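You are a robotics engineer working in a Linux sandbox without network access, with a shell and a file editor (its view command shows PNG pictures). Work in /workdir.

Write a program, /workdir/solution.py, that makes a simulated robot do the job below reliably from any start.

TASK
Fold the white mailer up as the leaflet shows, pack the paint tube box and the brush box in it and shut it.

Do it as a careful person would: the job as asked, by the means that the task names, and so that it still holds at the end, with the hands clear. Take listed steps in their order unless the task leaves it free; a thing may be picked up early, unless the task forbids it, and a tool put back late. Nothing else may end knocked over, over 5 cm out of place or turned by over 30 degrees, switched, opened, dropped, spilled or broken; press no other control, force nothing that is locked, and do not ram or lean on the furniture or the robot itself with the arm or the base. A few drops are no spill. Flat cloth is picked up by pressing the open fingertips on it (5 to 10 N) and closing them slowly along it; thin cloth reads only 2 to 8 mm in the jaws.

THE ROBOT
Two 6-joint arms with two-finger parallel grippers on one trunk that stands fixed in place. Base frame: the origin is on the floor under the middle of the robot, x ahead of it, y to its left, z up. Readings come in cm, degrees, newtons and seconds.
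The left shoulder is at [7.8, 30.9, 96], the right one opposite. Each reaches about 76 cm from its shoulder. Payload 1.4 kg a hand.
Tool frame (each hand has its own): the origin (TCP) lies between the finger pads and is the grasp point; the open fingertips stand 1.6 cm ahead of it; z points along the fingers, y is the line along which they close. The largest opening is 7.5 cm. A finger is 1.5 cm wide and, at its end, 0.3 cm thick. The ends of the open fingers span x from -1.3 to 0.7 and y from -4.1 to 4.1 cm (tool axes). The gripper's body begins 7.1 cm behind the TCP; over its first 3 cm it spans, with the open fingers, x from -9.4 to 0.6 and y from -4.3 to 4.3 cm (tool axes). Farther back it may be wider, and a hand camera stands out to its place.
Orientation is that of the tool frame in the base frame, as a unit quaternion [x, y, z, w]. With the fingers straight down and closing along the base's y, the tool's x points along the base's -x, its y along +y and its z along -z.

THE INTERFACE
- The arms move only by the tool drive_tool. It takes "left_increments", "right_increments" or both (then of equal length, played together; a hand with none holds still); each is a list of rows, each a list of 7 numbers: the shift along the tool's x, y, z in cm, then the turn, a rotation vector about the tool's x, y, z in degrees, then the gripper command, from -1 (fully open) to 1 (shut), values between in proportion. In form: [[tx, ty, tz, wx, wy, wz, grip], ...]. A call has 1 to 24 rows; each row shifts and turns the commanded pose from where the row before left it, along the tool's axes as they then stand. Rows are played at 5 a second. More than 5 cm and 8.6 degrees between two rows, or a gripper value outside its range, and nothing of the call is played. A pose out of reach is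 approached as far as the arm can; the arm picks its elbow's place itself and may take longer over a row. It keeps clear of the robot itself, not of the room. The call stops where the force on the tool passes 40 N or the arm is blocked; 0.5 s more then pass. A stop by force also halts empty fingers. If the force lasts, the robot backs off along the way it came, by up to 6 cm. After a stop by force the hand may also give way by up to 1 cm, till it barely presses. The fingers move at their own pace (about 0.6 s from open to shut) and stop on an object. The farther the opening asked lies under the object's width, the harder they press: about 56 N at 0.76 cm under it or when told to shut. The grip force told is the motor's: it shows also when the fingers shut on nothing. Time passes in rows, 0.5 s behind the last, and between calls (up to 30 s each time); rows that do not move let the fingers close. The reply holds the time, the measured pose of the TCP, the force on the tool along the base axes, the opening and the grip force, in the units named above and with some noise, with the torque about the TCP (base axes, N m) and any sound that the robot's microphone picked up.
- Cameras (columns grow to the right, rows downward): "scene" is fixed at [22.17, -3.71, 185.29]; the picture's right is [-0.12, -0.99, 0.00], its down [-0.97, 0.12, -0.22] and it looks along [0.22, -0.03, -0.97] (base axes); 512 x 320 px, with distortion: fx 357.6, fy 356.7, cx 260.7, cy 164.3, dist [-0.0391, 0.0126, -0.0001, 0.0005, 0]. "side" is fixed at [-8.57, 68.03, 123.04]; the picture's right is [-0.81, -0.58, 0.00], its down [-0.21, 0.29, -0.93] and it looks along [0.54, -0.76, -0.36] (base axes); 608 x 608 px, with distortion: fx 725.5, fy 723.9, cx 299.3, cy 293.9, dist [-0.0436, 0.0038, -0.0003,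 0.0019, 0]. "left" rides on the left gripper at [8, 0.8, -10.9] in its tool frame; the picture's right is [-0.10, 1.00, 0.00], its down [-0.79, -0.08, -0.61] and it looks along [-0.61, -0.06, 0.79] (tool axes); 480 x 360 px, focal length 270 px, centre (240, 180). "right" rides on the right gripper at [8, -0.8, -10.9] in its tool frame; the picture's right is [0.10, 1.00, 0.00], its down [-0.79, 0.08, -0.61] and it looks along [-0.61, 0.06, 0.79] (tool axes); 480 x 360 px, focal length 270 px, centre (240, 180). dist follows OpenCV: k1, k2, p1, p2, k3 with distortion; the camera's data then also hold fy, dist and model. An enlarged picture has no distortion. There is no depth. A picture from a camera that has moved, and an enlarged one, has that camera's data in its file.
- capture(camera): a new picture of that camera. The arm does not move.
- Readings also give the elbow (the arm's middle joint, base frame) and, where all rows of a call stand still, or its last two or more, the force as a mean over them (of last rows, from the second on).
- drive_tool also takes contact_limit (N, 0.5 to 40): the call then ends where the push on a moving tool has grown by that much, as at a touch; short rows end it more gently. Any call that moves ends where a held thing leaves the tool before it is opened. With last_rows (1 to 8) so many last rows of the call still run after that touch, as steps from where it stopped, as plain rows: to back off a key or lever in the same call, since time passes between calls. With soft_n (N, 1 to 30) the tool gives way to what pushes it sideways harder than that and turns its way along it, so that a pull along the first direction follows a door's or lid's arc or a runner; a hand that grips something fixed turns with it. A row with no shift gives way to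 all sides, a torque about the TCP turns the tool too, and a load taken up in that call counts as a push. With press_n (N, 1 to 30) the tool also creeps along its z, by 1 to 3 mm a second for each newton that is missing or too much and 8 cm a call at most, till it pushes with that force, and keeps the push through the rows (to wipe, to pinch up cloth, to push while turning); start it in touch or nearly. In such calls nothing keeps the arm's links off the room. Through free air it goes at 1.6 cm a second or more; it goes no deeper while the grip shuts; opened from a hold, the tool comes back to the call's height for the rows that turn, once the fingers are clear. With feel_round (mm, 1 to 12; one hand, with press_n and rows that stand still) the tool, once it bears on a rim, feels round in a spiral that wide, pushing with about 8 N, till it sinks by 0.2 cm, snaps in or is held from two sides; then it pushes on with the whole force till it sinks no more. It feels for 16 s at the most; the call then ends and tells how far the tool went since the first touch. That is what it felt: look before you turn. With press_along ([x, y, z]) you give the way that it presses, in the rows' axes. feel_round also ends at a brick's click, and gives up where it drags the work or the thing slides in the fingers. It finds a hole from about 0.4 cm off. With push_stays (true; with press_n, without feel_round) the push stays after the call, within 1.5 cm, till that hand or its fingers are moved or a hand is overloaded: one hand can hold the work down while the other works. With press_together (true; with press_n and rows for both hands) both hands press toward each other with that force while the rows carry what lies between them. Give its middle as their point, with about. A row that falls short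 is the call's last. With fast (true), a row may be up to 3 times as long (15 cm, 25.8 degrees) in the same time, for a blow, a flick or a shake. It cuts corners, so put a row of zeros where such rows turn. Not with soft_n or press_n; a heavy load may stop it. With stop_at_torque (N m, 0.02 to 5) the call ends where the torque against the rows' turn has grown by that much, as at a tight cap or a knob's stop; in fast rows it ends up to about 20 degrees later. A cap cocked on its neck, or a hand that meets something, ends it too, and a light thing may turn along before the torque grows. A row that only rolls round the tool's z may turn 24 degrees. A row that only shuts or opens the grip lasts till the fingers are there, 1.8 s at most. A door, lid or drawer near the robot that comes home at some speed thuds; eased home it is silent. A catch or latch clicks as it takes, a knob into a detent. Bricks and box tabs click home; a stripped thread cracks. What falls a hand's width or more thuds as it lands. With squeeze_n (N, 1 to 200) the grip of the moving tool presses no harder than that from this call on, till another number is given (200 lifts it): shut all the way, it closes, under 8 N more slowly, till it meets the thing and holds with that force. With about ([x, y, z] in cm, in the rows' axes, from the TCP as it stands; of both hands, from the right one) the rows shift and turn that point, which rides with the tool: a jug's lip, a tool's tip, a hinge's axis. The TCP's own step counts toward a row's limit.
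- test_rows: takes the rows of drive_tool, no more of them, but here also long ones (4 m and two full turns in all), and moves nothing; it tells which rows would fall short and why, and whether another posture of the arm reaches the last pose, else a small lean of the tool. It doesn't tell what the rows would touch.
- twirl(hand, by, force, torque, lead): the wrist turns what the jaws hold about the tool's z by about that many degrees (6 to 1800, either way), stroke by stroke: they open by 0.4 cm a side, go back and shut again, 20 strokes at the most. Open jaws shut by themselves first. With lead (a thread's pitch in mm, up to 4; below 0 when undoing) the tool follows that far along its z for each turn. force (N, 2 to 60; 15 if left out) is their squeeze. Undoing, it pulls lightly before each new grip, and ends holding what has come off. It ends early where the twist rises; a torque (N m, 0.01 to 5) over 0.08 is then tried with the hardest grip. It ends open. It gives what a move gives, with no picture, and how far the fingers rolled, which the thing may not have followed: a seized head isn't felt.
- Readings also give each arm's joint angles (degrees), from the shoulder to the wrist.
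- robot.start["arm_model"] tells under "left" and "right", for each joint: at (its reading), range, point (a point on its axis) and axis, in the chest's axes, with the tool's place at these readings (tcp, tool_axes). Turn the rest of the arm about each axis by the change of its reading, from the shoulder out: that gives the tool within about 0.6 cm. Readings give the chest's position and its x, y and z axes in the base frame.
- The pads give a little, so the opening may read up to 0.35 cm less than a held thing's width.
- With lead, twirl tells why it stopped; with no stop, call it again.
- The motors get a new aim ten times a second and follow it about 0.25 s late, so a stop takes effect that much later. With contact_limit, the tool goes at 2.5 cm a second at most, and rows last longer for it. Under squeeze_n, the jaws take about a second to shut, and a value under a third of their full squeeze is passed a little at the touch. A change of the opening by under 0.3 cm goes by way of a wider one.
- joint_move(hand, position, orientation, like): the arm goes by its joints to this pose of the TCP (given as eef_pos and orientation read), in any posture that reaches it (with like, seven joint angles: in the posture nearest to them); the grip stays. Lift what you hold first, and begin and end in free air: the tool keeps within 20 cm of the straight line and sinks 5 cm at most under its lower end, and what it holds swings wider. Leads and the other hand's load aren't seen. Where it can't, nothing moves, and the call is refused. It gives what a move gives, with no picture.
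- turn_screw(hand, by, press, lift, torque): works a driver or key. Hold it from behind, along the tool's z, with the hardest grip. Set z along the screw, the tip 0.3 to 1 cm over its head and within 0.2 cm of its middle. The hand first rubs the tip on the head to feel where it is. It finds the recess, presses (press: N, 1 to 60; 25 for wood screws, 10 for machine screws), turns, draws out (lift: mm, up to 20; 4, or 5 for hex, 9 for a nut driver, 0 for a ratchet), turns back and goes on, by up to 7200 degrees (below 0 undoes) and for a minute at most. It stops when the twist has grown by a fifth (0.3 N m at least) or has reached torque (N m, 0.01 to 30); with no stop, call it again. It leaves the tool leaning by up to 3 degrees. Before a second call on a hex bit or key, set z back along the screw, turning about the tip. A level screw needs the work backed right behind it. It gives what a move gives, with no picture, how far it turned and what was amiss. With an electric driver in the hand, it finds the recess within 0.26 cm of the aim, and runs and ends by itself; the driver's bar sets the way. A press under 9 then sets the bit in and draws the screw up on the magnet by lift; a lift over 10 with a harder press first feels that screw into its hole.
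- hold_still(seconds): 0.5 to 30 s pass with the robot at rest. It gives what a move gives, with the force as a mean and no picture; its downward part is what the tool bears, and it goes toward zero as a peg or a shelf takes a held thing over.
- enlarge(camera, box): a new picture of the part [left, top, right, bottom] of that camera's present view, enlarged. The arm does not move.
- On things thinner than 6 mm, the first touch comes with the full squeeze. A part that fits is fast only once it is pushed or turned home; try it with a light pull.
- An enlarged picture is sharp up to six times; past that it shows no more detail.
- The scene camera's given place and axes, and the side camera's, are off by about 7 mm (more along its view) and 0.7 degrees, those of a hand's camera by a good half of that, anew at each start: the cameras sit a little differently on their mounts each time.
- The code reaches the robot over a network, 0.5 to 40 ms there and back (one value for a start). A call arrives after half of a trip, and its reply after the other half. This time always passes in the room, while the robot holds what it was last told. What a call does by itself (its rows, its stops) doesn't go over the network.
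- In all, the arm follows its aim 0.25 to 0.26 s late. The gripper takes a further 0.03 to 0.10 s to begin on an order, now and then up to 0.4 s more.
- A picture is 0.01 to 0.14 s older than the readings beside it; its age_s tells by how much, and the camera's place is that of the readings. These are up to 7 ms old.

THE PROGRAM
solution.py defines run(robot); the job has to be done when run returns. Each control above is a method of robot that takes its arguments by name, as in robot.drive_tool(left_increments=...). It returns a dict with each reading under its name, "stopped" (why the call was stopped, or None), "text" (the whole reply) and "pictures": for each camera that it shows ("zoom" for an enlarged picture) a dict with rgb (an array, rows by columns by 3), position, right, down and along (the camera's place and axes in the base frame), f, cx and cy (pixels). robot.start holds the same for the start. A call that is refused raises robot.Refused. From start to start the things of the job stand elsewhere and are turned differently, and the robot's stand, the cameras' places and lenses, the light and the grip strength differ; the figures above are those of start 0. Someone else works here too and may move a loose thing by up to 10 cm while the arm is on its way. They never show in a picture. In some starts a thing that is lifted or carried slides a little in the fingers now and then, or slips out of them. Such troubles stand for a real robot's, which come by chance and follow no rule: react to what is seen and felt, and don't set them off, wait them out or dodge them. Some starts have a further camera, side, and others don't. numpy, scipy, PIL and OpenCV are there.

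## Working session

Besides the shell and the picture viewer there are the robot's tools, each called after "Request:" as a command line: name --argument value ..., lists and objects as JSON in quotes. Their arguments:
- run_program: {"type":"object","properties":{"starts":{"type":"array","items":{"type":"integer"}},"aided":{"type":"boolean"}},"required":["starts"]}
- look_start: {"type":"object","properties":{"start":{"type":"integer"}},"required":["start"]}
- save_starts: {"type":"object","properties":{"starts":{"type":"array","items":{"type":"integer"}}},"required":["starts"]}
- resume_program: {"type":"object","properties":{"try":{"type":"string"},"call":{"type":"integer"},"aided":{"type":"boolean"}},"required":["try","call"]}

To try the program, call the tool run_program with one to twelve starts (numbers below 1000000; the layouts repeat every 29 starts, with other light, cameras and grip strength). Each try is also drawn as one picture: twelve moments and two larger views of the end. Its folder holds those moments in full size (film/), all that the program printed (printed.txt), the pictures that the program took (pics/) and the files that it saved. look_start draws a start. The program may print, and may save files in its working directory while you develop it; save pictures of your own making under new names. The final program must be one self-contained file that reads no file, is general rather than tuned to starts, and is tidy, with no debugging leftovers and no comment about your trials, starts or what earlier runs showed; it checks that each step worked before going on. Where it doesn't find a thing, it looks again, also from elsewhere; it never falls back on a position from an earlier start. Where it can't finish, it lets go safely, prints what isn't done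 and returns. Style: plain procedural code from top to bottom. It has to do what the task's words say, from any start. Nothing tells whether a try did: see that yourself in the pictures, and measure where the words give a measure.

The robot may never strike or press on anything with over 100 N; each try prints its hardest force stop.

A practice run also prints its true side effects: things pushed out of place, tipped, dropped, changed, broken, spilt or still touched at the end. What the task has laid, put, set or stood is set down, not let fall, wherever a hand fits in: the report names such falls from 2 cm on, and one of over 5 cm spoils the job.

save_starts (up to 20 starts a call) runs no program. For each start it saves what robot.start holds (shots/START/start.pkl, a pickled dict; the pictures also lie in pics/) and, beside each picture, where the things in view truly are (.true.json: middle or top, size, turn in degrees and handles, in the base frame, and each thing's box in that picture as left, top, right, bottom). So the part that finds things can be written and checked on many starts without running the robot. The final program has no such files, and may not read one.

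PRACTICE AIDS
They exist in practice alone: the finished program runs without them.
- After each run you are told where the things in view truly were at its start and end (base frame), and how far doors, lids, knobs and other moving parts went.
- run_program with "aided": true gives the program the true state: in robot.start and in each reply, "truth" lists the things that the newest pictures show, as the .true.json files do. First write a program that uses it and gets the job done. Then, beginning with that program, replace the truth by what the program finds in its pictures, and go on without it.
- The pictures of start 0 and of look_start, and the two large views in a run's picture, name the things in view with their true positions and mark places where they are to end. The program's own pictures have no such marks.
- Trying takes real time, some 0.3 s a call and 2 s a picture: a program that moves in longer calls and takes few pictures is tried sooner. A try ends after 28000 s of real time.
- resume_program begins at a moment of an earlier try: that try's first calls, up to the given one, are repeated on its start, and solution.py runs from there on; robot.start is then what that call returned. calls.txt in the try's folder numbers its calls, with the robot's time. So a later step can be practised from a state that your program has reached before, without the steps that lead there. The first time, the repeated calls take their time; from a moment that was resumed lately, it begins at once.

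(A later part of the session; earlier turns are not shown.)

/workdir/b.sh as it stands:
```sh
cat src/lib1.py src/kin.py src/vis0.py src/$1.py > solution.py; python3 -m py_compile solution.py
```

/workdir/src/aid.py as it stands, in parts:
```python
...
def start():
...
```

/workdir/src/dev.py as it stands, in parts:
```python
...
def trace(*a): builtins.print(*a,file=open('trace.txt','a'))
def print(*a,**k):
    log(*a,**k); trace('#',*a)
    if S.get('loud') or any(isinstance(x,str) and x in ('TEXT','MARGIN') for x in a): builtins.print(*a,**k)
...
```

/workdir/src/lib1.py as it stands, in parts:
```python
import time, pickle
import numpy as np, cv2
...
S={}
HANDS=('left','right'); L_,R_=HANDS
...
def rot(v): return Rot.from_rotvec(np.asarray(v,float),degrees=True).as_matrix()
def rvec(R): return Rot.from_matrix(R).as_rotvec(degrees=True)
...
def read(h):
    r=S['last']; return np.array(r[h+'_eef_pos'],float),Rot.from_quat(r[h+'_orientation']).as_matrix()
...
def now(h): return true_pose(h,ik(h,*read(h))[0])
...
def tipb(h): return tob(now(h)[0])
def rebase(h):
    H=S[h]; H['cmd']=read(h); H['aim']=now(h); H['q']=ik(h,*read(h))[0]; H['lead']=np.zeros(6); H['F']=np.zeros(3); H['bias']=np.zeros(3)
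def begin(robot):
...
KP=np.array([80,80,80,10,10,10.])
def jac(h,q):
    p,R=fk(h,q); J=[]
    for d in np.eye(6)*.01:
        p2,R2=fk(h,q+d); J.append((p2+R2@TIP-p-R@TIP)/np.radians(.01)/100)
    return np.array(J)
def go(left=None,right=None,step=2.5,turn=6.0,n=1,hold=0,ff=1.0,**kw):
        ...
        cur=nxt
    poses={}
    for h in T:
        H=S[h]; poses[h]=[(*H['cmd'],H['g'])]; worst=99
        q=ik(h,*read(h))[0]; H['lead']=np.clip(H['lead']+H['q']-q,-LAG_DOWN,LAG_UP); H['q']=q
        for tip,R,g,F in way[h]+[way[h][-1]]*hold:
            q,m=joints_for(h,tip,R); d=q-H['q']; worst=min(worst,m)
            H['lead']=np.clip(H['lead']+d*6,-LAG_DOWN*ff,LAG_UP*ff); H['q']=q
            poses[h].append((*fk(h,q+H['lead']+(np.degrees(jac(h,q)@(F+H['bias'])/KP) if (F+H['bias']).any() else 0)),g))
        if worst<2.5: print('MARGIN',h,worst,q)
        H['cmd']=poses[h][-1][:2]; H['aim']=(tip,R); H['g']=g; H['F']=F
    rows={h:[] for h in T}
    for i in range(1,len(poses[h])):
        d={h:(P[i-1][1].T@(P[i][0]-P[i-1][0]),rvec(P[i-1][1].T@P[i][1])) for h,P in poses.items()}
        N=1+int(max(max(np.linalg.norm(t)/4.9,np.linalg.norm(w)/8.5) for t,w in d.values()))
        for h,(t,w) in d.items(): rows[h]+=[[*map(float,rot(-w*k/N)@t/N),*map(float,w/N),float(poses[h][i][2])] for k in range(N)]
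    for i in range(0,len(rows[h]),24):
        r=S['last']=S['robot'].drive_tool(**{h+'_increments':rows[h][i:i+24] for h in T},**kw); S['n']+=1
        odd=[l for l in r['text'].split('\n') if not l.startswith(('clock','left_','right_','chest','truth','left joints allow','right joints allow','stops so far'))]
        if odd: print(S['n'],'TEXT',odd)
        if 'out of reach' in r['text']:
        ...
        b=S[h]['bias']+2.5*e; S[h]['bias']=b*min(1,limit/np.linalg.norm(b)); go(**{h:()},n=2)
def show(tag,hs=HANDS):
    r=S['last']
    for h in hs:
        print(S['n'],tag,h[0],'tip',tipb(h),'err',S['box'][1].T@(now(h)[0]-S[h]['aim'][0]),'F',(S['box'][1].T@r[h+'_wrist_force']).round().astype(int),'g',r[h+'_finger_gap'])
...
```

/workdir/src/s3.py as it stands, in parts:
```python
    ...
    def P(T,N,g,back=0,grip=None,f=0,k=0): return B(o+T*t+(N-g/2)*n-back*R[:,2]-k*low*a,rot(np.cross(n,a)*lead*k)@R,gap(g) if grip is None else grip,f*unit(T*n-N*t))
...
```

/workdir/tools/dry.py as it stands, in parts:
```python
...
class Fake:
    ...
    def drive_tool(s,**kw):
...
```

View /workdir/v/a.png

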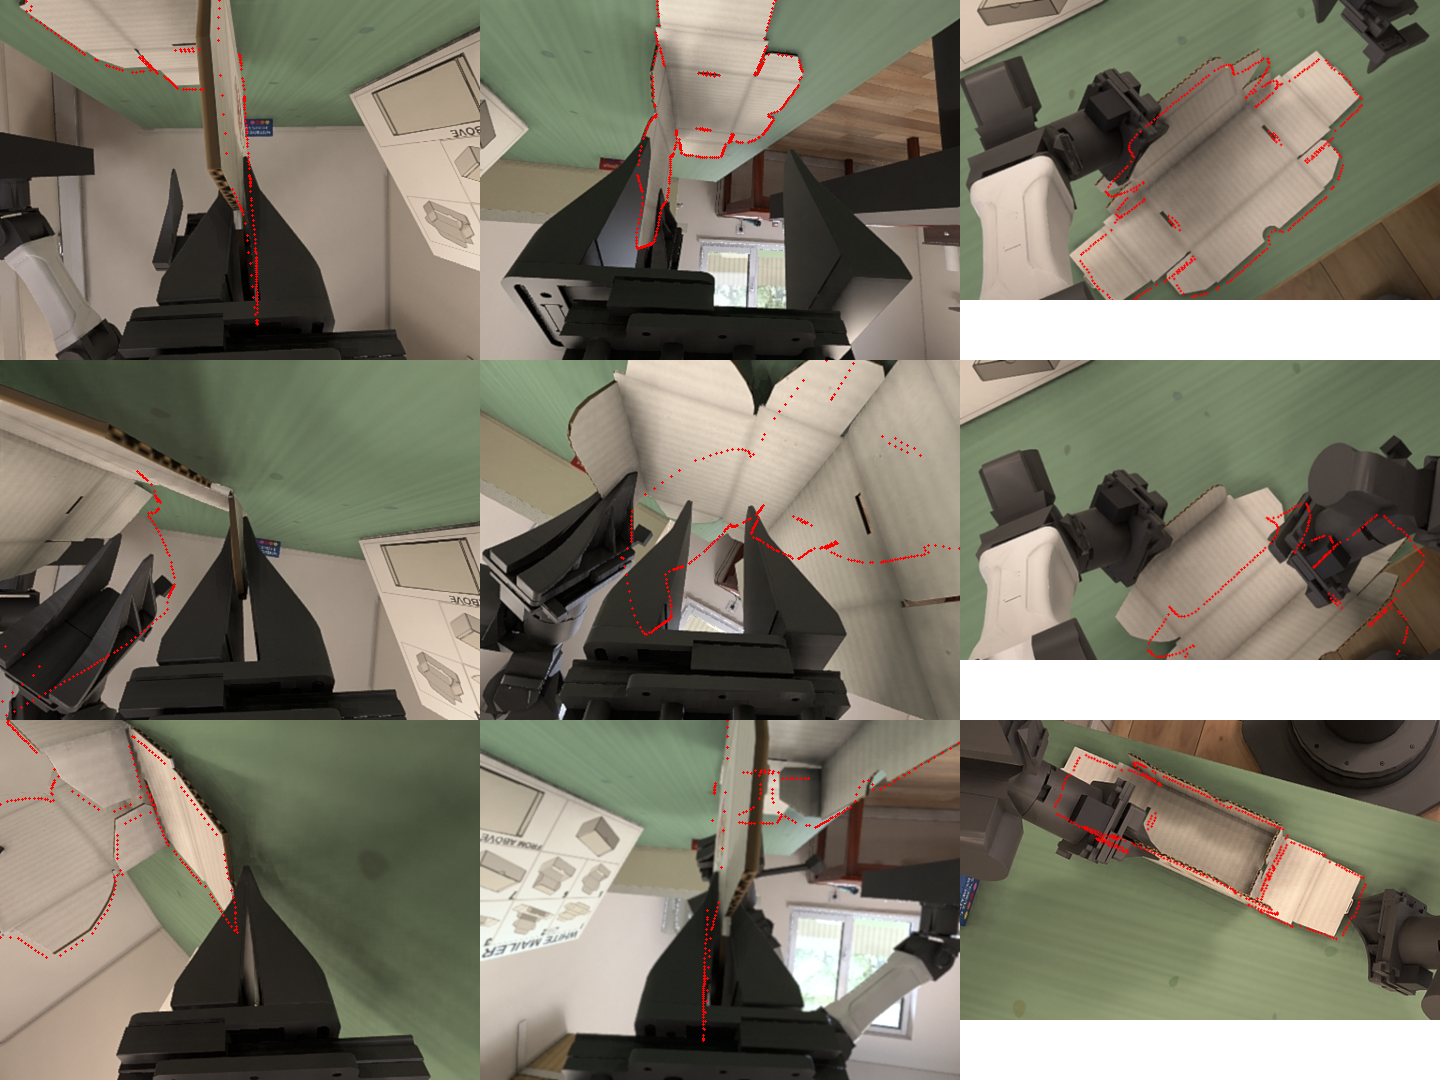

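```bash
cd /workdir; sed -n '/^112 /,/^160 /p' runs/049_start2/trace.txt | sed 's/ r \[.*//' | cut -c1-120; grep -h "wrapped\|pinched" runs/04[156]_start0/log.txt runs/047*/log.txt | cut -c1-150 | head -50
```

```text
112 l [-6.7  6.1  8.4] e[-0.1  0.  -0.1] F[1 0 0] g0.00
113 l [-6.5 11.2  1.5] e[-0.1  0.1 -0.1] F[ 0 -1  1] g0.00
114 l [-1.8  9.6  1.9] e[ 0.1 -0.2  0.1] F[-2  1  0] g0.00
115 l [-3.2  8.6  3.3] e[ 0.8 -0.8  0.7] F[-1  1  1] g4.63
116 l [-4.8  9.3  2.4] e[-0.8 -0.  -0.3] F[-1  1  1] g4.63
117 l [-3.4  9.4  2.7] e[ 0.6  0.  -0. ] F[-1  0 -1] g4.63
118 l [-4.3  9.3  2.6] e[-0.3 -0.  -0.1] F[ 1  0 -1] g4.63
119 l [-5.2  6.9  2.3] e[-1.3 -0.4 -0.3] F[0 1 1] g4.63
120 l [-3.1  7.4  2.8] e[0.8 0.  0.1] F[-1  0  0] g4.63
121 l [-4.6  7.4  2.4] e[-0.7 -0.  -0.2] F[ 0 -1  0] g4.63
122 l [-3.3  7.5  2.7] e[0.6 0.1 0.1] F[ 0 -1  0] g4.63
123 l [-3.9  5.8  2.3] e[-0.2  0.4 -0.4] F[0 0 0] g3.22
124 l [-3.7  5.4  2.6] e[ 0.  -0.  -0.1] F[ 0  0 -1] g3.22
125 l [-4.8  5.3  2.6] e[-0.5 -0.1 -0. ] F[ 0 -1  0] g0.27
# 125 pinched l tip [-4.8  5.3  2.6] err [-0.5 -0.1 -0. ] F [ 0 -1  0] g 0.27
126 l [-4.2 14.8  5.9] e[ 0.   0.  -0.1] F[ 0  1 -1] g4.36
# 129 fearL back=90 front=88 Lfe=16 @42.2 -10.0 74.2 y-9 t0
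# TEXT EAR MISSED
130 l [-6.5 11.1  1.6] e[-0. -0. -0.] F[-1  1  1] g0.00
131 l [-1.6  9.4  1.9] e[ 0.2 -0.3  0.1] F[-3  1  0] g0.00
132 l [-1.7  9.7  1.9] e[ 0.2 -0.   0.1] F[-1  0  0] g0.00
133 l [-3.8  8.9  2.9] e[ 0.2 -0.4  0.3] F[-1  0  1] g4.63
134 l [-4.1  9.3  2.6] e[-0.1 -0.  -0. ] F[-1  0  0] g4.63
135 l [-5.1  7.1  2.3] e[-1.2 -0.3 -0.3] F[-2  1  0] g4.63
136 l [-2.8  7.2  3. ] e[ 1.1 -0.2  0.4] F[ 1  0 -1] g4.63
137 l [-4.8  7.3  2.5] e[-0.9 -0.1 -0.2] F[0 0 0] g4.63
138 l [-3.4  7.6  2.7] e[0.5 0.3 0. ] F[-1  0  0] g4.63
139 l [-4.2  6.1  2. ] e[-0.5  0.6 -0.7] F[-1  0  0] g3.20
140 l [-3.5  5.5  2.6] e[ 0.2  0.  -0.1] F[ 0  0 -1] g3.20
141 l [-4.7  5.2  2.5] e[-0.4 -0.2 -0.1] F[0 0 0] g0.24
# 141 pinched l tip [-4.7  5.2  2.5] err [-0.4 -0.2 -0.1] F [0 0 0] g 0.24
142 l [-4.4 14.8  5.8] e[-0.2  0.  -0.2] F[ 1  0 -1] g4.43
# 145 fearL back=90 front=88 Lfe=15 @42.2 -10.1 74.2 y-9 t0
# TEXT EAR MISSED
146 l [-6.6 11.1  1.5] e[-0.1  0.  -0.1] F[0 1 1] g0.00
147 l [-1.7  9.4  2. ] e[ 0.2 -0.3  0.2] F[-1  0  1] g0.00
148 l [-1.6  9.7  1.9] e[ 0.3 -0.1  0.2] F[ 0 -1  1] g0.00
149 l [-2.   9.6  1.7] e[-0.1 -0.2 -0. ] F[0 1 0] g0.00
150 l [-4.5  9.4  2.4] e[-0.5 -0.  -0.3] F[-1  0  1] g4.62
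151 l [-3.9  9.3  2.6] e[ 0.1 -0.  -0. ] F[-1  0  0] g4.62
152 l [-4.   6.8  3. ] e[-0.1 -0.5  0.3] F[ 0  1 -1] g4.68
153 l [-4.   7.3  2.8] e[-0.1 -0.1  0.2] F[-1  0  1] g4.67
154 l [-4.6  5.9  2.1] e[-0.9  0.4 -0.6] F[-1  1  0] g3.17
155 l [-3.6  5.5  2.5] e[ 0.1  0.1 -0.1] F[-2  2 -1] g3.17
156 l [-4.5  5.4  2.5] e[-0.2  0.  -0.2] F[1 0 0] g0.46
# 156 pinched l tip [-4.5  5.4  2.5] err [-0.2  0.  -0.2] F [1 0 0] g 0.46
157 l [-4.4 14.8  5.8] e[-0.2  0.1 -0.2] F[1 0 0] g4.39
# 160 fearL back=90 front=85 Lfe=94 @42.2 -10.2 74.2 y-9 t0
161 l [ 1.8 18.  10.1] e[-0.2 -0.   0.1] F[-1 -1  1] g4.39
162 l [ 6.1 11.   2.4] e[-0.4  0.1 -0.2] F[-1  1  0] g0.00
163 l [1.8 9.5 2.5] e[-0.3 -0.1 -0.2] F[3 1 0] g0.00
164 l [2.  9.5 2.8] e[-0.1 -0.1  0. ] F[0 1 0] g0.00
165 l [4.2 9.1 2.8] e[-0.  -0.1  0.2] F[-1  1  1] g4.60
166 l [4.3 6.9 3. ] e[ 0.2 -0.5  0.4] F[-2  2  0] g4.67
167 l [4.4 7.2 3. ] e[ 0.3 -0.3  0.3] F[0 1 1] g4.67
168 l [3.9 7.3 2.7] e[-0.2 -0.1  0. ] F[-1  1  1] g4.67
169 l [4.2 6.2 2.3] e[ 0.5  0.7 -0.4] F[1 0 0] g3.20
170 l [3.4 5.6 2.3] e[-0.3  0.2 -0.4] F[ 2  1 -1] g3.16
171 l [3.7 5.9 2. ] e[-0.6  0.5 -0.6] F[-2  1  0] g0.42
# 171 pinched l tip [3.7 5.9 2. ] err [-0.6  0.5 -0.6] F [-2  1  0] g 0.42
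172 l [ 4.1 14.3  6.1] e[-0.1 -0.  -0.3] F[-1  0  0] g4.43
# 175 bearL back=86 front=85 Lbe=94 Lfe=94 @42.0 -10.4 74.2 y-8 t0
176 l [-0.1 20.5  0.6] e[-0.1  0.  -0.1] F[-2  0  0] g0.00
177 l [-0.1 16.9  0.4] e[-0.1  0.3 -0.3] F[1 1 0] g0.00
178 l [-0.1 16.9  0.4] e[-0.1  0.3 -0.3] F[0 2 0] g0.00
# 181 under back=89 front=85 Lbe=94 Lfe=94 Lin=3 Lout=6 Ltop=4 @41.8 -11.2 74.2 y-9 t0
182 l [-0.3 17.7  0.3] e[-0.1  0.3 -0.4] F[-1  2  1] g0.00
183 l [0.2 9.3 8.3] e[ 0.2  0.5 -0.1] F[-1  2  0] g0.00
184 l [0.2 6.8 5.4] e[ 0.2 -0.2  0.5] F[-1  2  3] g5.29
185 l [0.3 7.  5.3] e[0.3 0.  0.4] F[-1  1  4] g5.30
186 l [0.1 6.8 5.3] e[ 0.1 -0.2  0.4] F[-1  1  5] g5.30
187 l [1.5 7.2 4.3] e[1.5 0.1 2.2] F[-6  5 10] g4.14
188 l [1.4 7.2 4. ] e[1.4 0.1 1.9] F[-2  4 12] g4.17
189 l [1.5 7.2 4. ] e[1.5 0.1 1.9] F[-5  8 12] g4.13
190 l [1.5 6.6 4.2] e[ 1.5 -1.4  1.8] F[-2  3  6] g1.03
# 190 pinched l tip [1.5 6.6 4.2] err [ 1.5 -1.4  1.8] F [-2  3  6] g 1.03
191 l [1.4 7.4 3.8] e[ 1.4 -0.6  2.4] F[-8 10 18] g1.15
# 191 dragged l tip [1.4 7.4 3.8] err [ 1.4 -0.6  2.4] F [-8 10 18] g 1.15
192 l [1.8 7.3 4.3] e[ 1.8 -0.7  1.9] F[-4  8  5] g1.08
193 l [1.4 7.2 3.8] e[ 1.4 -0.8  2.4] F[-5  7 20] g1.13
# 193 dragged l tip [1.4 7.2 3.8] err [ 1.4 -0.8  2.4] F [-5  7 20] g 1.13
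194 l [-0.3  7.6  2. ] e[-0.3 -0.4 -0.4] F[0 0 0] g0.87
195 l [-0.6  7.6  1.4] e[-0.6 -0.4 -0. ] F[-1 -1 11] g0.91
# 195 dragged l tip [-0.6  7.6  1.4] err [-0.6 -0.4 -0. ] F [-1 -1 11] g 0.91
196 l [-0.8  7.8  1.3] e[-0.8 -0.2 -1.1] F[ 0 -1  0] g0.86
# 198 no click back=90 front=84 Lbe=89 Lfe=89 Lin=111 Lout=90 Ltop=69 lid=3 @42.1 -12.4 74.2 y-11 t1
85 wrapped l tip [-4.1  5.6  2.7] err [0.2 0.2 0. ] F [-1  1  1] g 4.37
86 wrapped back=89 front=78 Lfe=131 @41.1 -4.3 74.1 y-7 t0
87 pinched l tip [-4.3  5.3  2.7] err [ 0.1 -0.1  0.1] F [1 2 2] g 0.62
93 wrapped l tip [3.9 5.7 2.2] err [-0.3  0.3 -0.2] F [-3  2  0] g 4.38
94 wrapped back=83 front=83 Lbe=140 Lfe=92 @40.7 -4.4 74.2 y-4 t1
95 pinched l tip [3.8 5.7 2.2] err [-0.6  0.3 -0.3] F [-2  1  0] g 0.49
115 pinched l tip [0.4 8.  2.3] err [ 0.4 -0.   0.5] F [ 1 -1  3] g 0.82
117 pinched back=82 front=83 Lbe=89 Lfe=89 Lin=111 Lout=90 Ltop=69 lid=4 @40.0 -5.1 74.1 y-4 t0
94 wrapped l tip [-3.6  5.5  2.8] err [0.6 0.1 0.2] F [-1  0  1] g 4.39
95 wrapped back=89 front=76 Lfe=118 @41.1 -3.8 74.1 y-9 t0
96 pinched l tip [-4.5  5.1  2.8] err [-0.1 -0.3  0.2] F [1 0 0] g 0.59
102 wrapped l tip [4.  5.6 2.3] err [-0.2  0.2 -0.2] F [-1  2  0] g 4.39
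103 wrapped back=85 front=81 Lbe=137 Lfe=92 @41.0 -3.8 74.2 y-9 t0
104 pinched l tip [4.1 5.5 2.3] err [-0.2  0.1 -0.2] F [0 2 1] g 0.59
127 pinched l tip [0.4 7.7 2.5] err [ 0.4 -0.3  0.1] F [ 1 -1  0] g 1.69
129 pinched back=84 front=81 Lbe=90 Lfe=90 Lin=84 Lout=89 Ltop=82 lid=3 @40.1 -4.4 74.2 y-9 t0
95 wrapped l tip [-3.6  5.4  2.9] err [0.6 0.  0.2] F [0 0 0] g 4.38
96 wrapped back=90 front=77 Lfe=117 @41.1 -4.1 74.2 y-7 t0
97 pinched l tip [-4.6  5.2  2.8] err [-0.2 -0.2  0.1] F [0 0 0] g 0.64
103 wrapped l tip [4.3 6.1 2.5] err [0.1 0.7 0. ] F [-4  5  1] g 4.41
104 wrapped back=84 front=83 Lbe=136 Lfe=92 @40.7 -4.2 74.2 y-6 t0
105 pinched l tip [4.1 6.  2.4] err [-0.3  0.6 -0. ] F [-2  3  1] g 0.47
119 pinched l tip [0.6 8.  2.6] err [ 0.6 -0.   0.2] F [ 2 -1  3] g 0.84
121 pinched back=84 front=84 Lbe=89 Lfe=89 Lin=110 Lout=90 Ltop=70 lid=3 @39.9 -5.0 74.1 y-5 t0
136 wrapped r tip [-4.2 -5.8  2.6] err [ 0.2 -0.4 -0.1] F [ 0 -2  1] g 4.38
137 wrapped back=84 front=84 Lbe=90 Lfe=90 Lin=98 Lout=90 Ltop=83 Rfe=141 Rtop=4 @41.8 4.3 74.1 y9 t0
138 pinched r tip [-3.9 -5.6  2.8] err [ 0.6 -0.2  0.1] F [ 1 -1 -1] g 0.52
144 wrapped r tip [ 4.2 -5.8  2.3] err [-0.2 -0.4 -0.2] F [ 0 -2  0] g 4.38
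145 wrapped back=84 Lbe=90 Lfe=90 Lin=98 Lout=90 Ltop=83 Rbe=136 Rfe=92 Rtop=3 @41.8 4.4 74.2 y8 t0
146 pinched r tip [ 4.4 -5.7  2.3] err [-0.1 -0.3 -0.2] F [-1 -3  0] g 0.48
162 pinched r tip [ 0.3 -7.9  2.6] err [0.3 0.1 0.2] F [2 2 1] g 0.84
164 pinched Lbe=90 Lfe=90 Lin=97 Lout=90 Ltop=83 Rbe=89 Rfe=89 Rin=111 Rout=90 Rtop=69 @41.4 4.9 74.1 y8 t0
102 pinched l tip [-4.4  5.5  2.5] err [ 0.   0.1 -0.1] F [ 1  0 -1] g 0.57
110 pinched l tip [3.9 5.9 2.2] err [-0.4  0.5 -0.4] F [-2  2  0] g 0.45
124 pinched l tip [0.3 7.9 2.7] err [ 0.3 -0.1  0.3] F [ 1 -2 -2] g 0.83
140 pinched r tip [-3.9 -5.5  2.7] err [ 0.6 -0.1  0. ] F [2 0 0] g 0.53
148 pinched r tip [ 4.4 -6.1  2.3] err [ 0.  -0.7 -0.4] F [-1 -2  0] g 0.46
162 pinched r tip [ 0.5 -7.7  2.8] err [0.5 0.3 0.4] F [1 2 1] g 0.87
204 pinched r tip [ 6.2 -2.2 11.9] err [ 1.6 -0.2  0.9] F [ 1 -1  1] g 0.0
215 pinched r tip [ 4.7 -5.5  7.6] err [ 0.1 -0.5 -0.3] F [-1 -2  0] g 0.41
223 pinched l tip [5.5 5.9 7.7] err [ 0.9  0.9 -0.2] F [0 3 0] g 0.01
102 pinched l tip [-4.7  5.6  2.5] err [-0.3  0.2 -0.1] F [ 1 -1 -1] g 0.01
110 pinched l tip [4.1 6.  2.4] err [-0.2  0.6 -0.3] F [-1  2  0] g 0.48
124 pinched l tip [0.2 7.9 2.5] err [ 0.2 -0.1  0.1] F [-1 -2  0] g 0.16
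115 pinched l tip [-4.5  5.6  2.5] err [-0.1  0.2 -0.1] F [2 0 0] g 0.48
123 pinched l tip [3.6 5.8 2.1] err [-0.7  0.4 -0.5] F [-2  2  0] g 0.42
137 pinched l tip [2.  6.6 4.9] err [ 2.  -1.4  2.5] F [ 0 -1  5] g 0.96
107 pinched r tip [-4.8 -6.9  1.8] err [-0.3 -1.5 -0.9] F [ 0 -4  2] g 0.26
115 pinched r tip [  4.3 -15.7   7. ] err [ -0.1 -10.3   4.4] F [-1  0  1] g 0.01
129 pinched r tip [  1.7 -19.   10.8] err [  1.7 -11.1   8.4] F [0 0 0] g 0.0
```

```bash
cd /workdir; sed -n '/== side2/,$p' runs/049_start13/log.txt | cut -c1-250; grep -h "left the tool" runs/049*/log.txt | cut -c1-400
```

```text
== side2 at call 233, t=369
241 tray back=88 Lout=90 Ltop=78 Rbe=89 Rfe=89 Rin=100 Rout=90 Rtop=79 @37.9 0.5 74.1 y0 t0
picked [1.14, 1.17]
251 carriedl back=88 front=81 Lbe=89 Lfe=89 Lin=101 Lout=90 Ltop=78 Rin=100 Rtop=79 @37.9 0.5 74.1 y0 t0
253 set l tip [0.9 0.1 1.6] err [-0.3  0.1  0.5] F [-2  1  4] g 1.14
259 carriedr back=88 front=81 Ltop=78 Rbe=89 Rfe=89 Rin=100 Rout=90 Rtop=79 @38.0 0.5 74.1 y-1 t0
261 set r tip [-1.9 -0.4  2.2] err [-0.3 -0.4  0.1] F [0 2 6] g 1.17
266 packed Lbe=89 Lfe=89 Lin=101 Lout=90 Ltop=78 Rbe=89 Rfe=89 Rin=100 Rout=90 Rtop=79 @38.0 0.5 74.1 y-1 t0
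[('paint tube box', array([-2. , -0.5,  2.3]), 90), ('brush box', array([ 1. , -0.1,  1.8]), 90)]
== pack at call 266, t=410
270 lid Lbe=89 Lin=101 Lout=90 Ltop=78 Rbe=89 Rin=100 Rout=90 Rtop=79 @38.0 0.5 74.1 y-1 t0
273 top l tip [ 4.4  0.9 11.7] err [-0.2 -0.1 -0.3] F [ 1 -1 10] g 0.23
276 held back=88 front=81 Lbe=89 Lfe=89 Lin=101 Lout=90 Ltop=78 Rtop=79 @37.8 0.6 74.1 y-1 t0
286 pinched r tip [ 4.2 -4.8  9.6] err [-0.4 -0.2  0.2] F [-2  0  0] g 0.54
290 wingR back=88 Lbe=89 Lin=101 Lout=90 Ltop=78 Rbe=89 Rwing=94 Rout=90 Rtop=79 @37.5 0.7 74.1 y-2 t0
296 lid Lbe=89 Lin=101 Lout=90 Ltop=78 Rbe=89 Rin=100 Rwing=94 Rout=90 Rtop=79 @37.3 0.8 74.1 y-2 t0
299 top r tip [ 4.7 -1.2 11.8] err [-0.2 -0.2 -0.3] F [ 1 -1 13] g 0.22
302 held back=88 front=81 Ltop=78 Rbe=89 Rfe=89 Rin=100 Rwing=94 Rout=90 Rtop=79 @37.2 0.7 74.2 y-2 t0
313 pinched l tip [4.6 4.8 9.4] err [-0.1  0.1  0.1] F [ 0 -2  0] g 0.22
317 wingL back=89 Lbe=89 Lwing=19 Lout=90 Ltop=78 Rbe=89 Rin=100 Rwing=94 Rout=90 Rtop=79 @37.1 0.8 74.2 y-1 t0
TEXT WING MISSED
320 held back=89 Lbe=89 Lwing=19 Lout=90 Ltop=78 Rbe=89 Rin=100 Rwing=94 Rout=90 Rtop=79 @37.1 0.8 74.2 y-1 t0
333 pinched l tip [4.4 4.6 9.5] err [-0.2 -0.1  0.2] F [0 0 1] g 0.59
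337 wingL back=89 Lbe=89 Lin=101 Lwing=95 Lout=90 Ltop=78 Rbe=89 Rin=100 Rwing=94 Rtop=79 @37.0 0.8 74.2 y-1 t1
== wings at call 340, t=490
344 rim back=89 front=81 Lbe=89 Lfe=89 Lin=101 Lwing=95 Lout=90 Ltop=78 Rwing=94 Rtop=79 @41.6 9.8 74.1 y-9 t0
345 rim l tip [-1.7  8.5  4.7] err [-0.7  0.2 -0.1] F [ 0  0 10] g 1.11
346 tuck r tip [ 5.  -1.2 15.9] err [-0.  -0.2  0.2] F [ 0 -1  0] g 0.21
MARGIN right -0.11485103005199448 [ 51.5  59.4 116.3 -88.1 106.8 -90.9]
347 bent r tip [ 7.8 -1.5 11.9] err [ 0.1 -0.5  0.3] F [-1 -1  7] g 0.21
348 bent back=80 front=81 Lbe=90 Lfe=90 Lin=100 Lwing=95 Lout=90 Ltop=79 lid=-24 Rwing=94 Rtop=79 tuck flap=126 @41.7 9.8 74.1 y-9 t0
350 bent back=79 front=81 Lbe=90 Lfe=90 Lin=100 Lwing=95 Lout=90 Ltop=79 lid=-24 Rwing=94 Rtop=79 tuck flap=127 @41.7 9.8 74.1 y-9 t0
MARGIN right 1.7291529856040313 [ 57.5  33.3 125.6 -52.4 109.3 -67.4]
351 TEXT ["right hand out of reach, approached as far as the arm can: row 7 (row 7: the arm would meet the robot's body; short by 1.0 cm and 3.0 degrees)"]
356 bent back=80 front=81 Lbe=90 Lfe=90 Lin=100 Lwing=95 Lout=90 Ltop=79 lid=11 Rwing=94 Rtop=79 tuck flap=72 @41.5 9.7 74.1 y-9 t0
359 knee back=91 front=81 Lbe=90 Lfe=91 Lin=99 Lwing=95 Lout=90 Ltop=80 lid=21 Rwing=94 Rtop=79 tuck flap=95 @41.7 9.7 74.1 y-8 t0
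361 TEXT ['stopped in row 3 (right hand): the held thing left the tool; the commanded pose is now the measured one']
361 TEXT ['stopped in row 3 (right hand): the held thing left the tool; the commanded pose is now the measured one']
34 TEXT ['stopped in row 8 (left hand): the held thing left the tool; the commanded pose is now the measured one']
```

```bash
cd /workdir; python3 - <<'E'
s=open('src/lib1.py').read()
a=s.index("    rows={h:[] for h in T}\n"); b=s.index("def show(")
new='''    start={h:P[0][:2] for h,P in poses.items()}; at=1; heard=''
    while at<len(poses[h]):
        rows={h:[] for h in T}; index=[]
        for i in range(at,len(poses[h])):
            d={h:(start[h][1].T@(P[i][0]-start[h][0]),rvec(start[h][1].T@P[i][1])) for h,P in poses.items()}
            N=1+int(max(max(np.linalg.norm(t)/4.9,np.linalg.norm(w)/8.5) for t,w in d.values()))
            if len(index)+N>24: break
            for h,(t,w) in d.items(): rows[h]+=[[*map(float,rot(-w*k/N)@t/N),*map(float,w/N),float(poses[h][i][2])] for k in range(N)]; start[h]=poses[h][i][:2]
            index+=[i]*N
        r=S['last']=S['robot'].drive_tool(**{h+'_increments':rows[h] for h in T},**kw); S['n']+=1; at=index[-1]+1; heard+=r['text']
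        odd=[l for l in r['text'].split('\\n') if not l.startswith(('clock','left_','right_','chest','truth','left joints allow','right joints allow','stops so far'))]
        if odd: print(S['n'],'TEXT',odd)
        if 'out of reach' in r['text']:
            for h in T:
                try: S['last']=S['robot'].joint_move(hand=h,position=list(r[h+'_eef_pos']),orientation=list(r[h+'_orientation'])); S['n']+=1; rebase(h); S[h]['cmd']=(np.array(r[h+'_eef_pos']),Rot.from_quat(r[h+'_orientation']).as_matrix())
                except S['robot'].Refused as e: print('TEXT',e); rebase(h)
            break
        if r['stopped']:
            row=re.search(r'stopped in row (\\d+)',r['text'])
            if row and 'left the tool' in r['text']:
                at=min(index[int(row[1])-1]+1,len(poses[h])-1); start={h:read(h) for h in T}; continue
            for h in T: rebase(h)
            assert S.get('may_stop')
            break
    if not S.get('dry'): trace(S['n'],*['%s %s e%s F%s g%.2f'%(h[0],tipb(h),S['box'][1].T@(now(h)[0]-S[h]['aim'][0]),(S['box'][1].T@r[h+'_wrist_force']).round().astype(int),r[h+'_finger_gap']) for h in HANDS])
    return heard
'''
s=s[:a]+new+s[b:]
s=s.replace("import time, pickle","import time, pickle, re").replace("(np.degrees(jac(h,q)@(F+H['bias'])/KP) if (F+H['bias']).any() else 0)","(np.degrees(jac(h,q)@F/KP) if F.any() else 0)").replace("; H['bias']=np.zeros(3)","")
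open('src/lib1.py','w').write(s)
E
cat tools/dry.py; sed -n '/^def roll/,/^def side(/p' src/s3.py
```

```text
# dry run of solution.py against a kinematic stand-in: reach, hand-hand, trunk, table, leaflet, item clearances per call
import sys
exec(open('/workdir/tools/geo.py').read())
LEAF=json.load(open('/workdir/tools/leaf.json')); LEAF['2']=[77,-18,71,24]
def where():
    f=sys._getframe()
    while f and not (f.f_back and f.f_back.f_code.co_name=='run'): f=f.f_back
    return '%s:%d'%(f.f_code.co_name,f.f_lineno-f.f_code.co_firstlineno)
class Fake:
    class Refused(Exception): pass
    def __init__(s,n):
        s.start=pickle.load(open(f'/workdir/shots/{n}/start.pkl','rb')); s.start['truth']=json.load(open(f'/workdir/shots/{n}/pics/000_scene.true.json'))['things']
        s.P={h:[np.array(s.start[h+'_eef_pos']),Rot.from_quat(s.start[h+'_orientation']).as_matrix(),7.5] for h in HANDS}; s.n=0; s.id=n; s.out={}; s.rows=0
    def reply(s):
        r={'stopped':None,'text':'','truth':s.start['truth'],'clock':0}
        for h,(p,R,g) in s.P.items(): r.update({h+'_eef_pos':p,h+'_orientation':Rot.from_matrix(R).as_quat(),h+'_finger_gap':g,h+'_wrist_force':np.zeros(3),h+'_grip_force':0})
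        return r
    def note(s,k,v,lim,*info):
        w=where()
        if v<lim and v<s.out.get((w,k),(99,))[0]: s.out[w,k]=(round(float(v),1),*info)
    def drive_tool(s,**kw):
        s.n+=1; N=max(len(kw.get(h+'_increments',[])) for h in HANDS); s.rows+=N; st=where().split(':')[0]
        for i in range(N):
            for h in HANDS:
                if h+'_increments' in kw:
                    r=np.array(kw[h+'_increments'][i]); p,R,g=s.P[h]; assert np.linalg.norm(r[:3])<=5 and np.linalg.norm(r[3:6])<=8.6,r
                    s.P[h]=[p+R@r[:3],R@rot(r[3:6]),round((1-r[6])*3.75)]
                    q,m=ik(h,*s.P[h][:2]); s.note('reach',m,3,h[0],q.round().astype(int).tolist())
                    if (N-1-i)%2: continue
                    s.note('body',hand_body(h,*s.P[h]),1.5,h[0]); s.note('table',hand_table(h,*s.P[h]),.4,h[0])
                    X=s.P[h][0]+hand_geo(h,s.P[h][2])[0][::3]@s.P[h][1].T; W=seg_of(h,*s.P[h][:2])
                    a,b,c,d=LEAF[str(s.id)]; t=unit([c-a,d-b,0]); n=np.array([t[1],-t[0],0]); n=-n*np.cos(.61)+[0,0,np.sin(.61)]
                    for Y,rad in ((X,0),(W,3.6)):
                        e=Y-[a,b,74]; l=e@t; s.note('leaf',np.hypot(np.maximum(e@n,0),np.maximum(np.maximum(-l,l-43),0)).min()-rad,1.5,h[0],rad)
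                    if st not in ('start','park','pack','tuck','wings','close'):
                        for xy,az in s.G['S']['item'].values(): s.note('item',(np.abs(X-[*xy,76])-[6,.6,2]).max(1).min(),2,h[0])
            if (N-1-i)%2==0 and np.linalg.norm(s.P['left'][0]-s.P['right'][0])<30: s.note('hh',*(lambda d:(d[0],1.5,d[1]))(hand_hand(s.P['left'],s.P['right'])))
        return s.reply()
    def hold_still(s,**k): s.n+=1; return s.reply()
    def capture(s,camera): s.n+=1; return dict(s.reply(),pictures={camera:s.start['pictures'][camera]})
if __name__=='__main__':
  for n in sys.argv[1:] or ['0']:
    G={}; exec(open('/workdir/solution.py').read(),G); G['print']=lambda *a,**k:None; G['KP']=1e9; G['RESUME']=None; G['S']['dry']=0; tb=G['true_box']; G['true_box']=lambda:(tb(),G['S'].update(dry=1)); G['checkpoint']=lambda n:None; G['trace']=lambda *a:None
    F=Fake(int(n)); F.G=G; G['run'](F); print('start',n,G['S']['home'][:2],'rows',F.rows,'calls',F.n)
    for (w,k),v in F.out.items(): print('  ',w,k,*v)
def roller(s,v,w,lean,g,F=Z3,grip=None,fwd=33,u=0):
    R=flank(s,lean,fwd); return B(np.array([u,v*s,w])+s*R[:,1]*g/2,R,gap(g) if grip is None else grip,F)
def roll(h):
    s=SIDE[h]; arc=lambda a,r=8.3:(8.3+r*np.cos(np.radians(a))+.45*np.sin(np.radians(a)),.15+r*np.sin(np.radians(a))-.45*np.cos(np.radians(a)))
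    go(**{h:[roller(s,*arc(a),l,0,fwd=f) for a,l,f in ((15,50,15),(30,48,20),(45,42,25),(60,35,30),(75,25,33),(90,18,33))]},n=2)
    go(**{h:[roller(s,v,w,l,g,F) for v,w,l,g,F in ((7.5,8,18,2,[0,-2*s,0]),(6,7.2,18,3.8,[0,-1.5*s,-1]),(5,5.6,18,4.8,[0,0,-2]),(4.9,4,14,4.6,[0,0,-2]),(5.2,2.2,6,4,[0,0,-1]))]},n=3)
    go(**{h:[roller(s,6.3,2.4,2,2.5),roller(s,7.1,2.4,0,1.5),roller(s,7.5,2.4,0,.95,grip=1)]},n=3,hold=2,squeeze_n=200); show('pinched',[h])
    for k in range(3):
        r=go(**{h:[roller(s,7.5,1.4,0,.95,[0,0,-10],grip=1)]},n=4,hold=2,squeeze_n=8); show('dragged',[h])
        if 'click' in r['text'] or S.get('dry'): break
        go(**{h:[roller(s,7.5,2.4,0,.95,grip=gap(1.4)),roller(s,7.5,2.4,0,.95,grip=1)]},n=3,hold=2,squeeze_n=200)
    else: look('no click',*HANDS); raise RuntimeError('click')
    S['ang'].update({key('outer',h):90,key('top',h):82,key('inner',h):98,key('fear',h):90,key('bear',h):90})
def side(raised,lowered):
```

```bash
cd /workdir; sed -n '/^277 /,/^287 /p' runs/049_start13/trace.txt | sed 's/ l \[.* r \[/ r [/' | cut -c1-100; sed -n '/^303 /,/^333 /p' runs/049_start13/trace.txt | sed 's/ r \[.*//' | cut -c1-100; sed -n '/^356 /,$p' runs/049_start13/trace.txt | cut -c1-150
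```

```text
277 r [  6.4 -10.1   9.5] e[-0.3  0.1  0.2] F[0 0 1] g0.03
278 r [ 2.1 -9.   9.6] e[-0.2 -0.1  0.2] F[ 5 -2 -1] g0.03
279 r [ 3.  -8.4  9.3] e[-1.4  0.2 -0. ] F[-1 -1  0] g4.63
280 r [ 4.9 -8.3  9.5] e[0.5 0.2 0.2] F[-2 -2  0] g4.63
281 r [ 5.  -8.4  9.6] e[0.6 0.1 0.2] F[ 2 -1 -1] g4.58
282 r [ 4.7 -8.5  9.5] e[0.3 0.  0.1] F[ 2 -1  0] g4.58
283 r [ 4.6 -6.7  9.5] e[0.3 0.  0.2] F[ 0 -3  0] g4.69
284 r [ 5.3 -5.1  9.7] e[ 1.4 -0.4  0.3] F[-1 -3  0] g3.19
285 r [ 3.7 -4.6  9.6] e[-0.2  0.1  0.3] F[ 1 -1  0] g3.22
286 r [ 4.2 -4.8  9.6] e[-0.4 -0.2  0.2] F[-2  0  0] g0.54
# 286 pinched r tip [ 4.2 -4.8  9.6] err [-0.4 -0.2  0.2] F [-2  0  0] g 0.54
287 r [  4.3 -14.9  11.7] e[-0.  -0.1  0.2] F[-1  0  1] g4.33
303 l [ 6.7 10.2  9.3] e[-0.1  0.   0.1] F[ 1  0 -1] g0.01
304 l [2.3 8.7 9.7] e[-0.  -0.2  0.3] F[ 2  2 -1] g0.01
305 l [3.2 7.8 9.4] e[-1.3 -0.7  0.1] F[-1 -1  0] g4.58
306 l [5.1 8.1 9.6] e[ 0.6 -0.5  0.2] F[-1 -1  0] g4.58
307 l [4.8 8.3 9.4] e[ 0.3 -0.2  0.1] F[0 0 0] g4.58
308 l [4.4 8.4 9.3] e[-0.1 -0.1 -0.1] F[1 0 2] g4.58
309 l [5.  6.3 9.8] e[ 0.6 -0.4  0.5] F[ 0  1 -1] g4.57
310 l [4.6 6.6 9.7] e[ 0.2 -0.1  0.3] F[-1 -1  0] g4.57
311 l [5.2 5.4 9.4] e[ 1.3  0.7 -0. ] F[0 0 0] g3.18
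312 l [3.6 4.7 9.4] e[-0.4 -0.   0.1] F[0 0 0] g3.17
313 l [4.6 4.8 9.4] e[-0.1  0.1  0.1] F[ 0 -2  0] g0.22
# 313 pinched l tip [4.6 4.8 9.4] err [-0.1  0.1  0.1] F [ 0 -2  0] g 0.22
314 l [ 4.1 15.  11.3] e[-0.4  0.2 -0.2] F[-1 -1  1] g4.44
# 317 wingL back=89 Lbe=89 Lwing=19 Lout=90 Ltop=78 Rbe=89 Rin=100 Rwing=94 Rout=90 Rtop=79 @37.1 0.
# TEXT WING MISSED
# 320 held back=89 Lbe=89 Lwing=19 Lout=90 Ltop=78 Rbe=89 Rin=100 Rwing=94 Rout=90 Rtop=79 @37.1 0.8
321 l [ 6.2 10.3  9. ] e[-0.5  0.1 -0.2] F[0 0 1] g0.01
322 l [1.6 8.6 9.5] e[-0.7 -0.3  0. ] F[2 2 0] g0.01
323 l [1.8 8.8 9.4] e[-0.5 -0.1 -0. ] F[ 0  1 -1] g0.01
324 l [2.3 8.9 9.4] e[-0.1  0.  -0. ] F[-1  1 -1] g0.01
325 l [4.8 8.5 9.6] e[ 0.4 -0.1  0.2] F[-2  1  0] g4.63
326 l [4.8 8.5 9.6] e[ 0.4 -0.   0.3] F[-1  1 -2] g4.63
327 l [4.8 8.5 9.6] e[ 0.4 -0.   0.3] F[0 1 0] g4.59
328 l [4.7 8.5 9.6] e[ 0.3 -0.1  0.3] F[2 1 0] g4.59
329 l [4.4 6.2 9.5] e[ 0.1 -0.5  0.2] F[ 1  2 -1] g4.58
330 l [4.4 6.4 9.5] e[ 0.  -0.3  0.1] F[-1  2  0] g4.58
331 l [4.9 5.2 9.5] e[1.  0.4 0.1] F[ 0  2 -1] g3.23
332 l [3.9 4.4 9.6] e[-0.  -0.3  0.2] F[-2  1 -1] g3.23
333 l [4.4 4.6 9.5] e[-0.2 -0.1  0.2] F[0 0 1] g0.59
```

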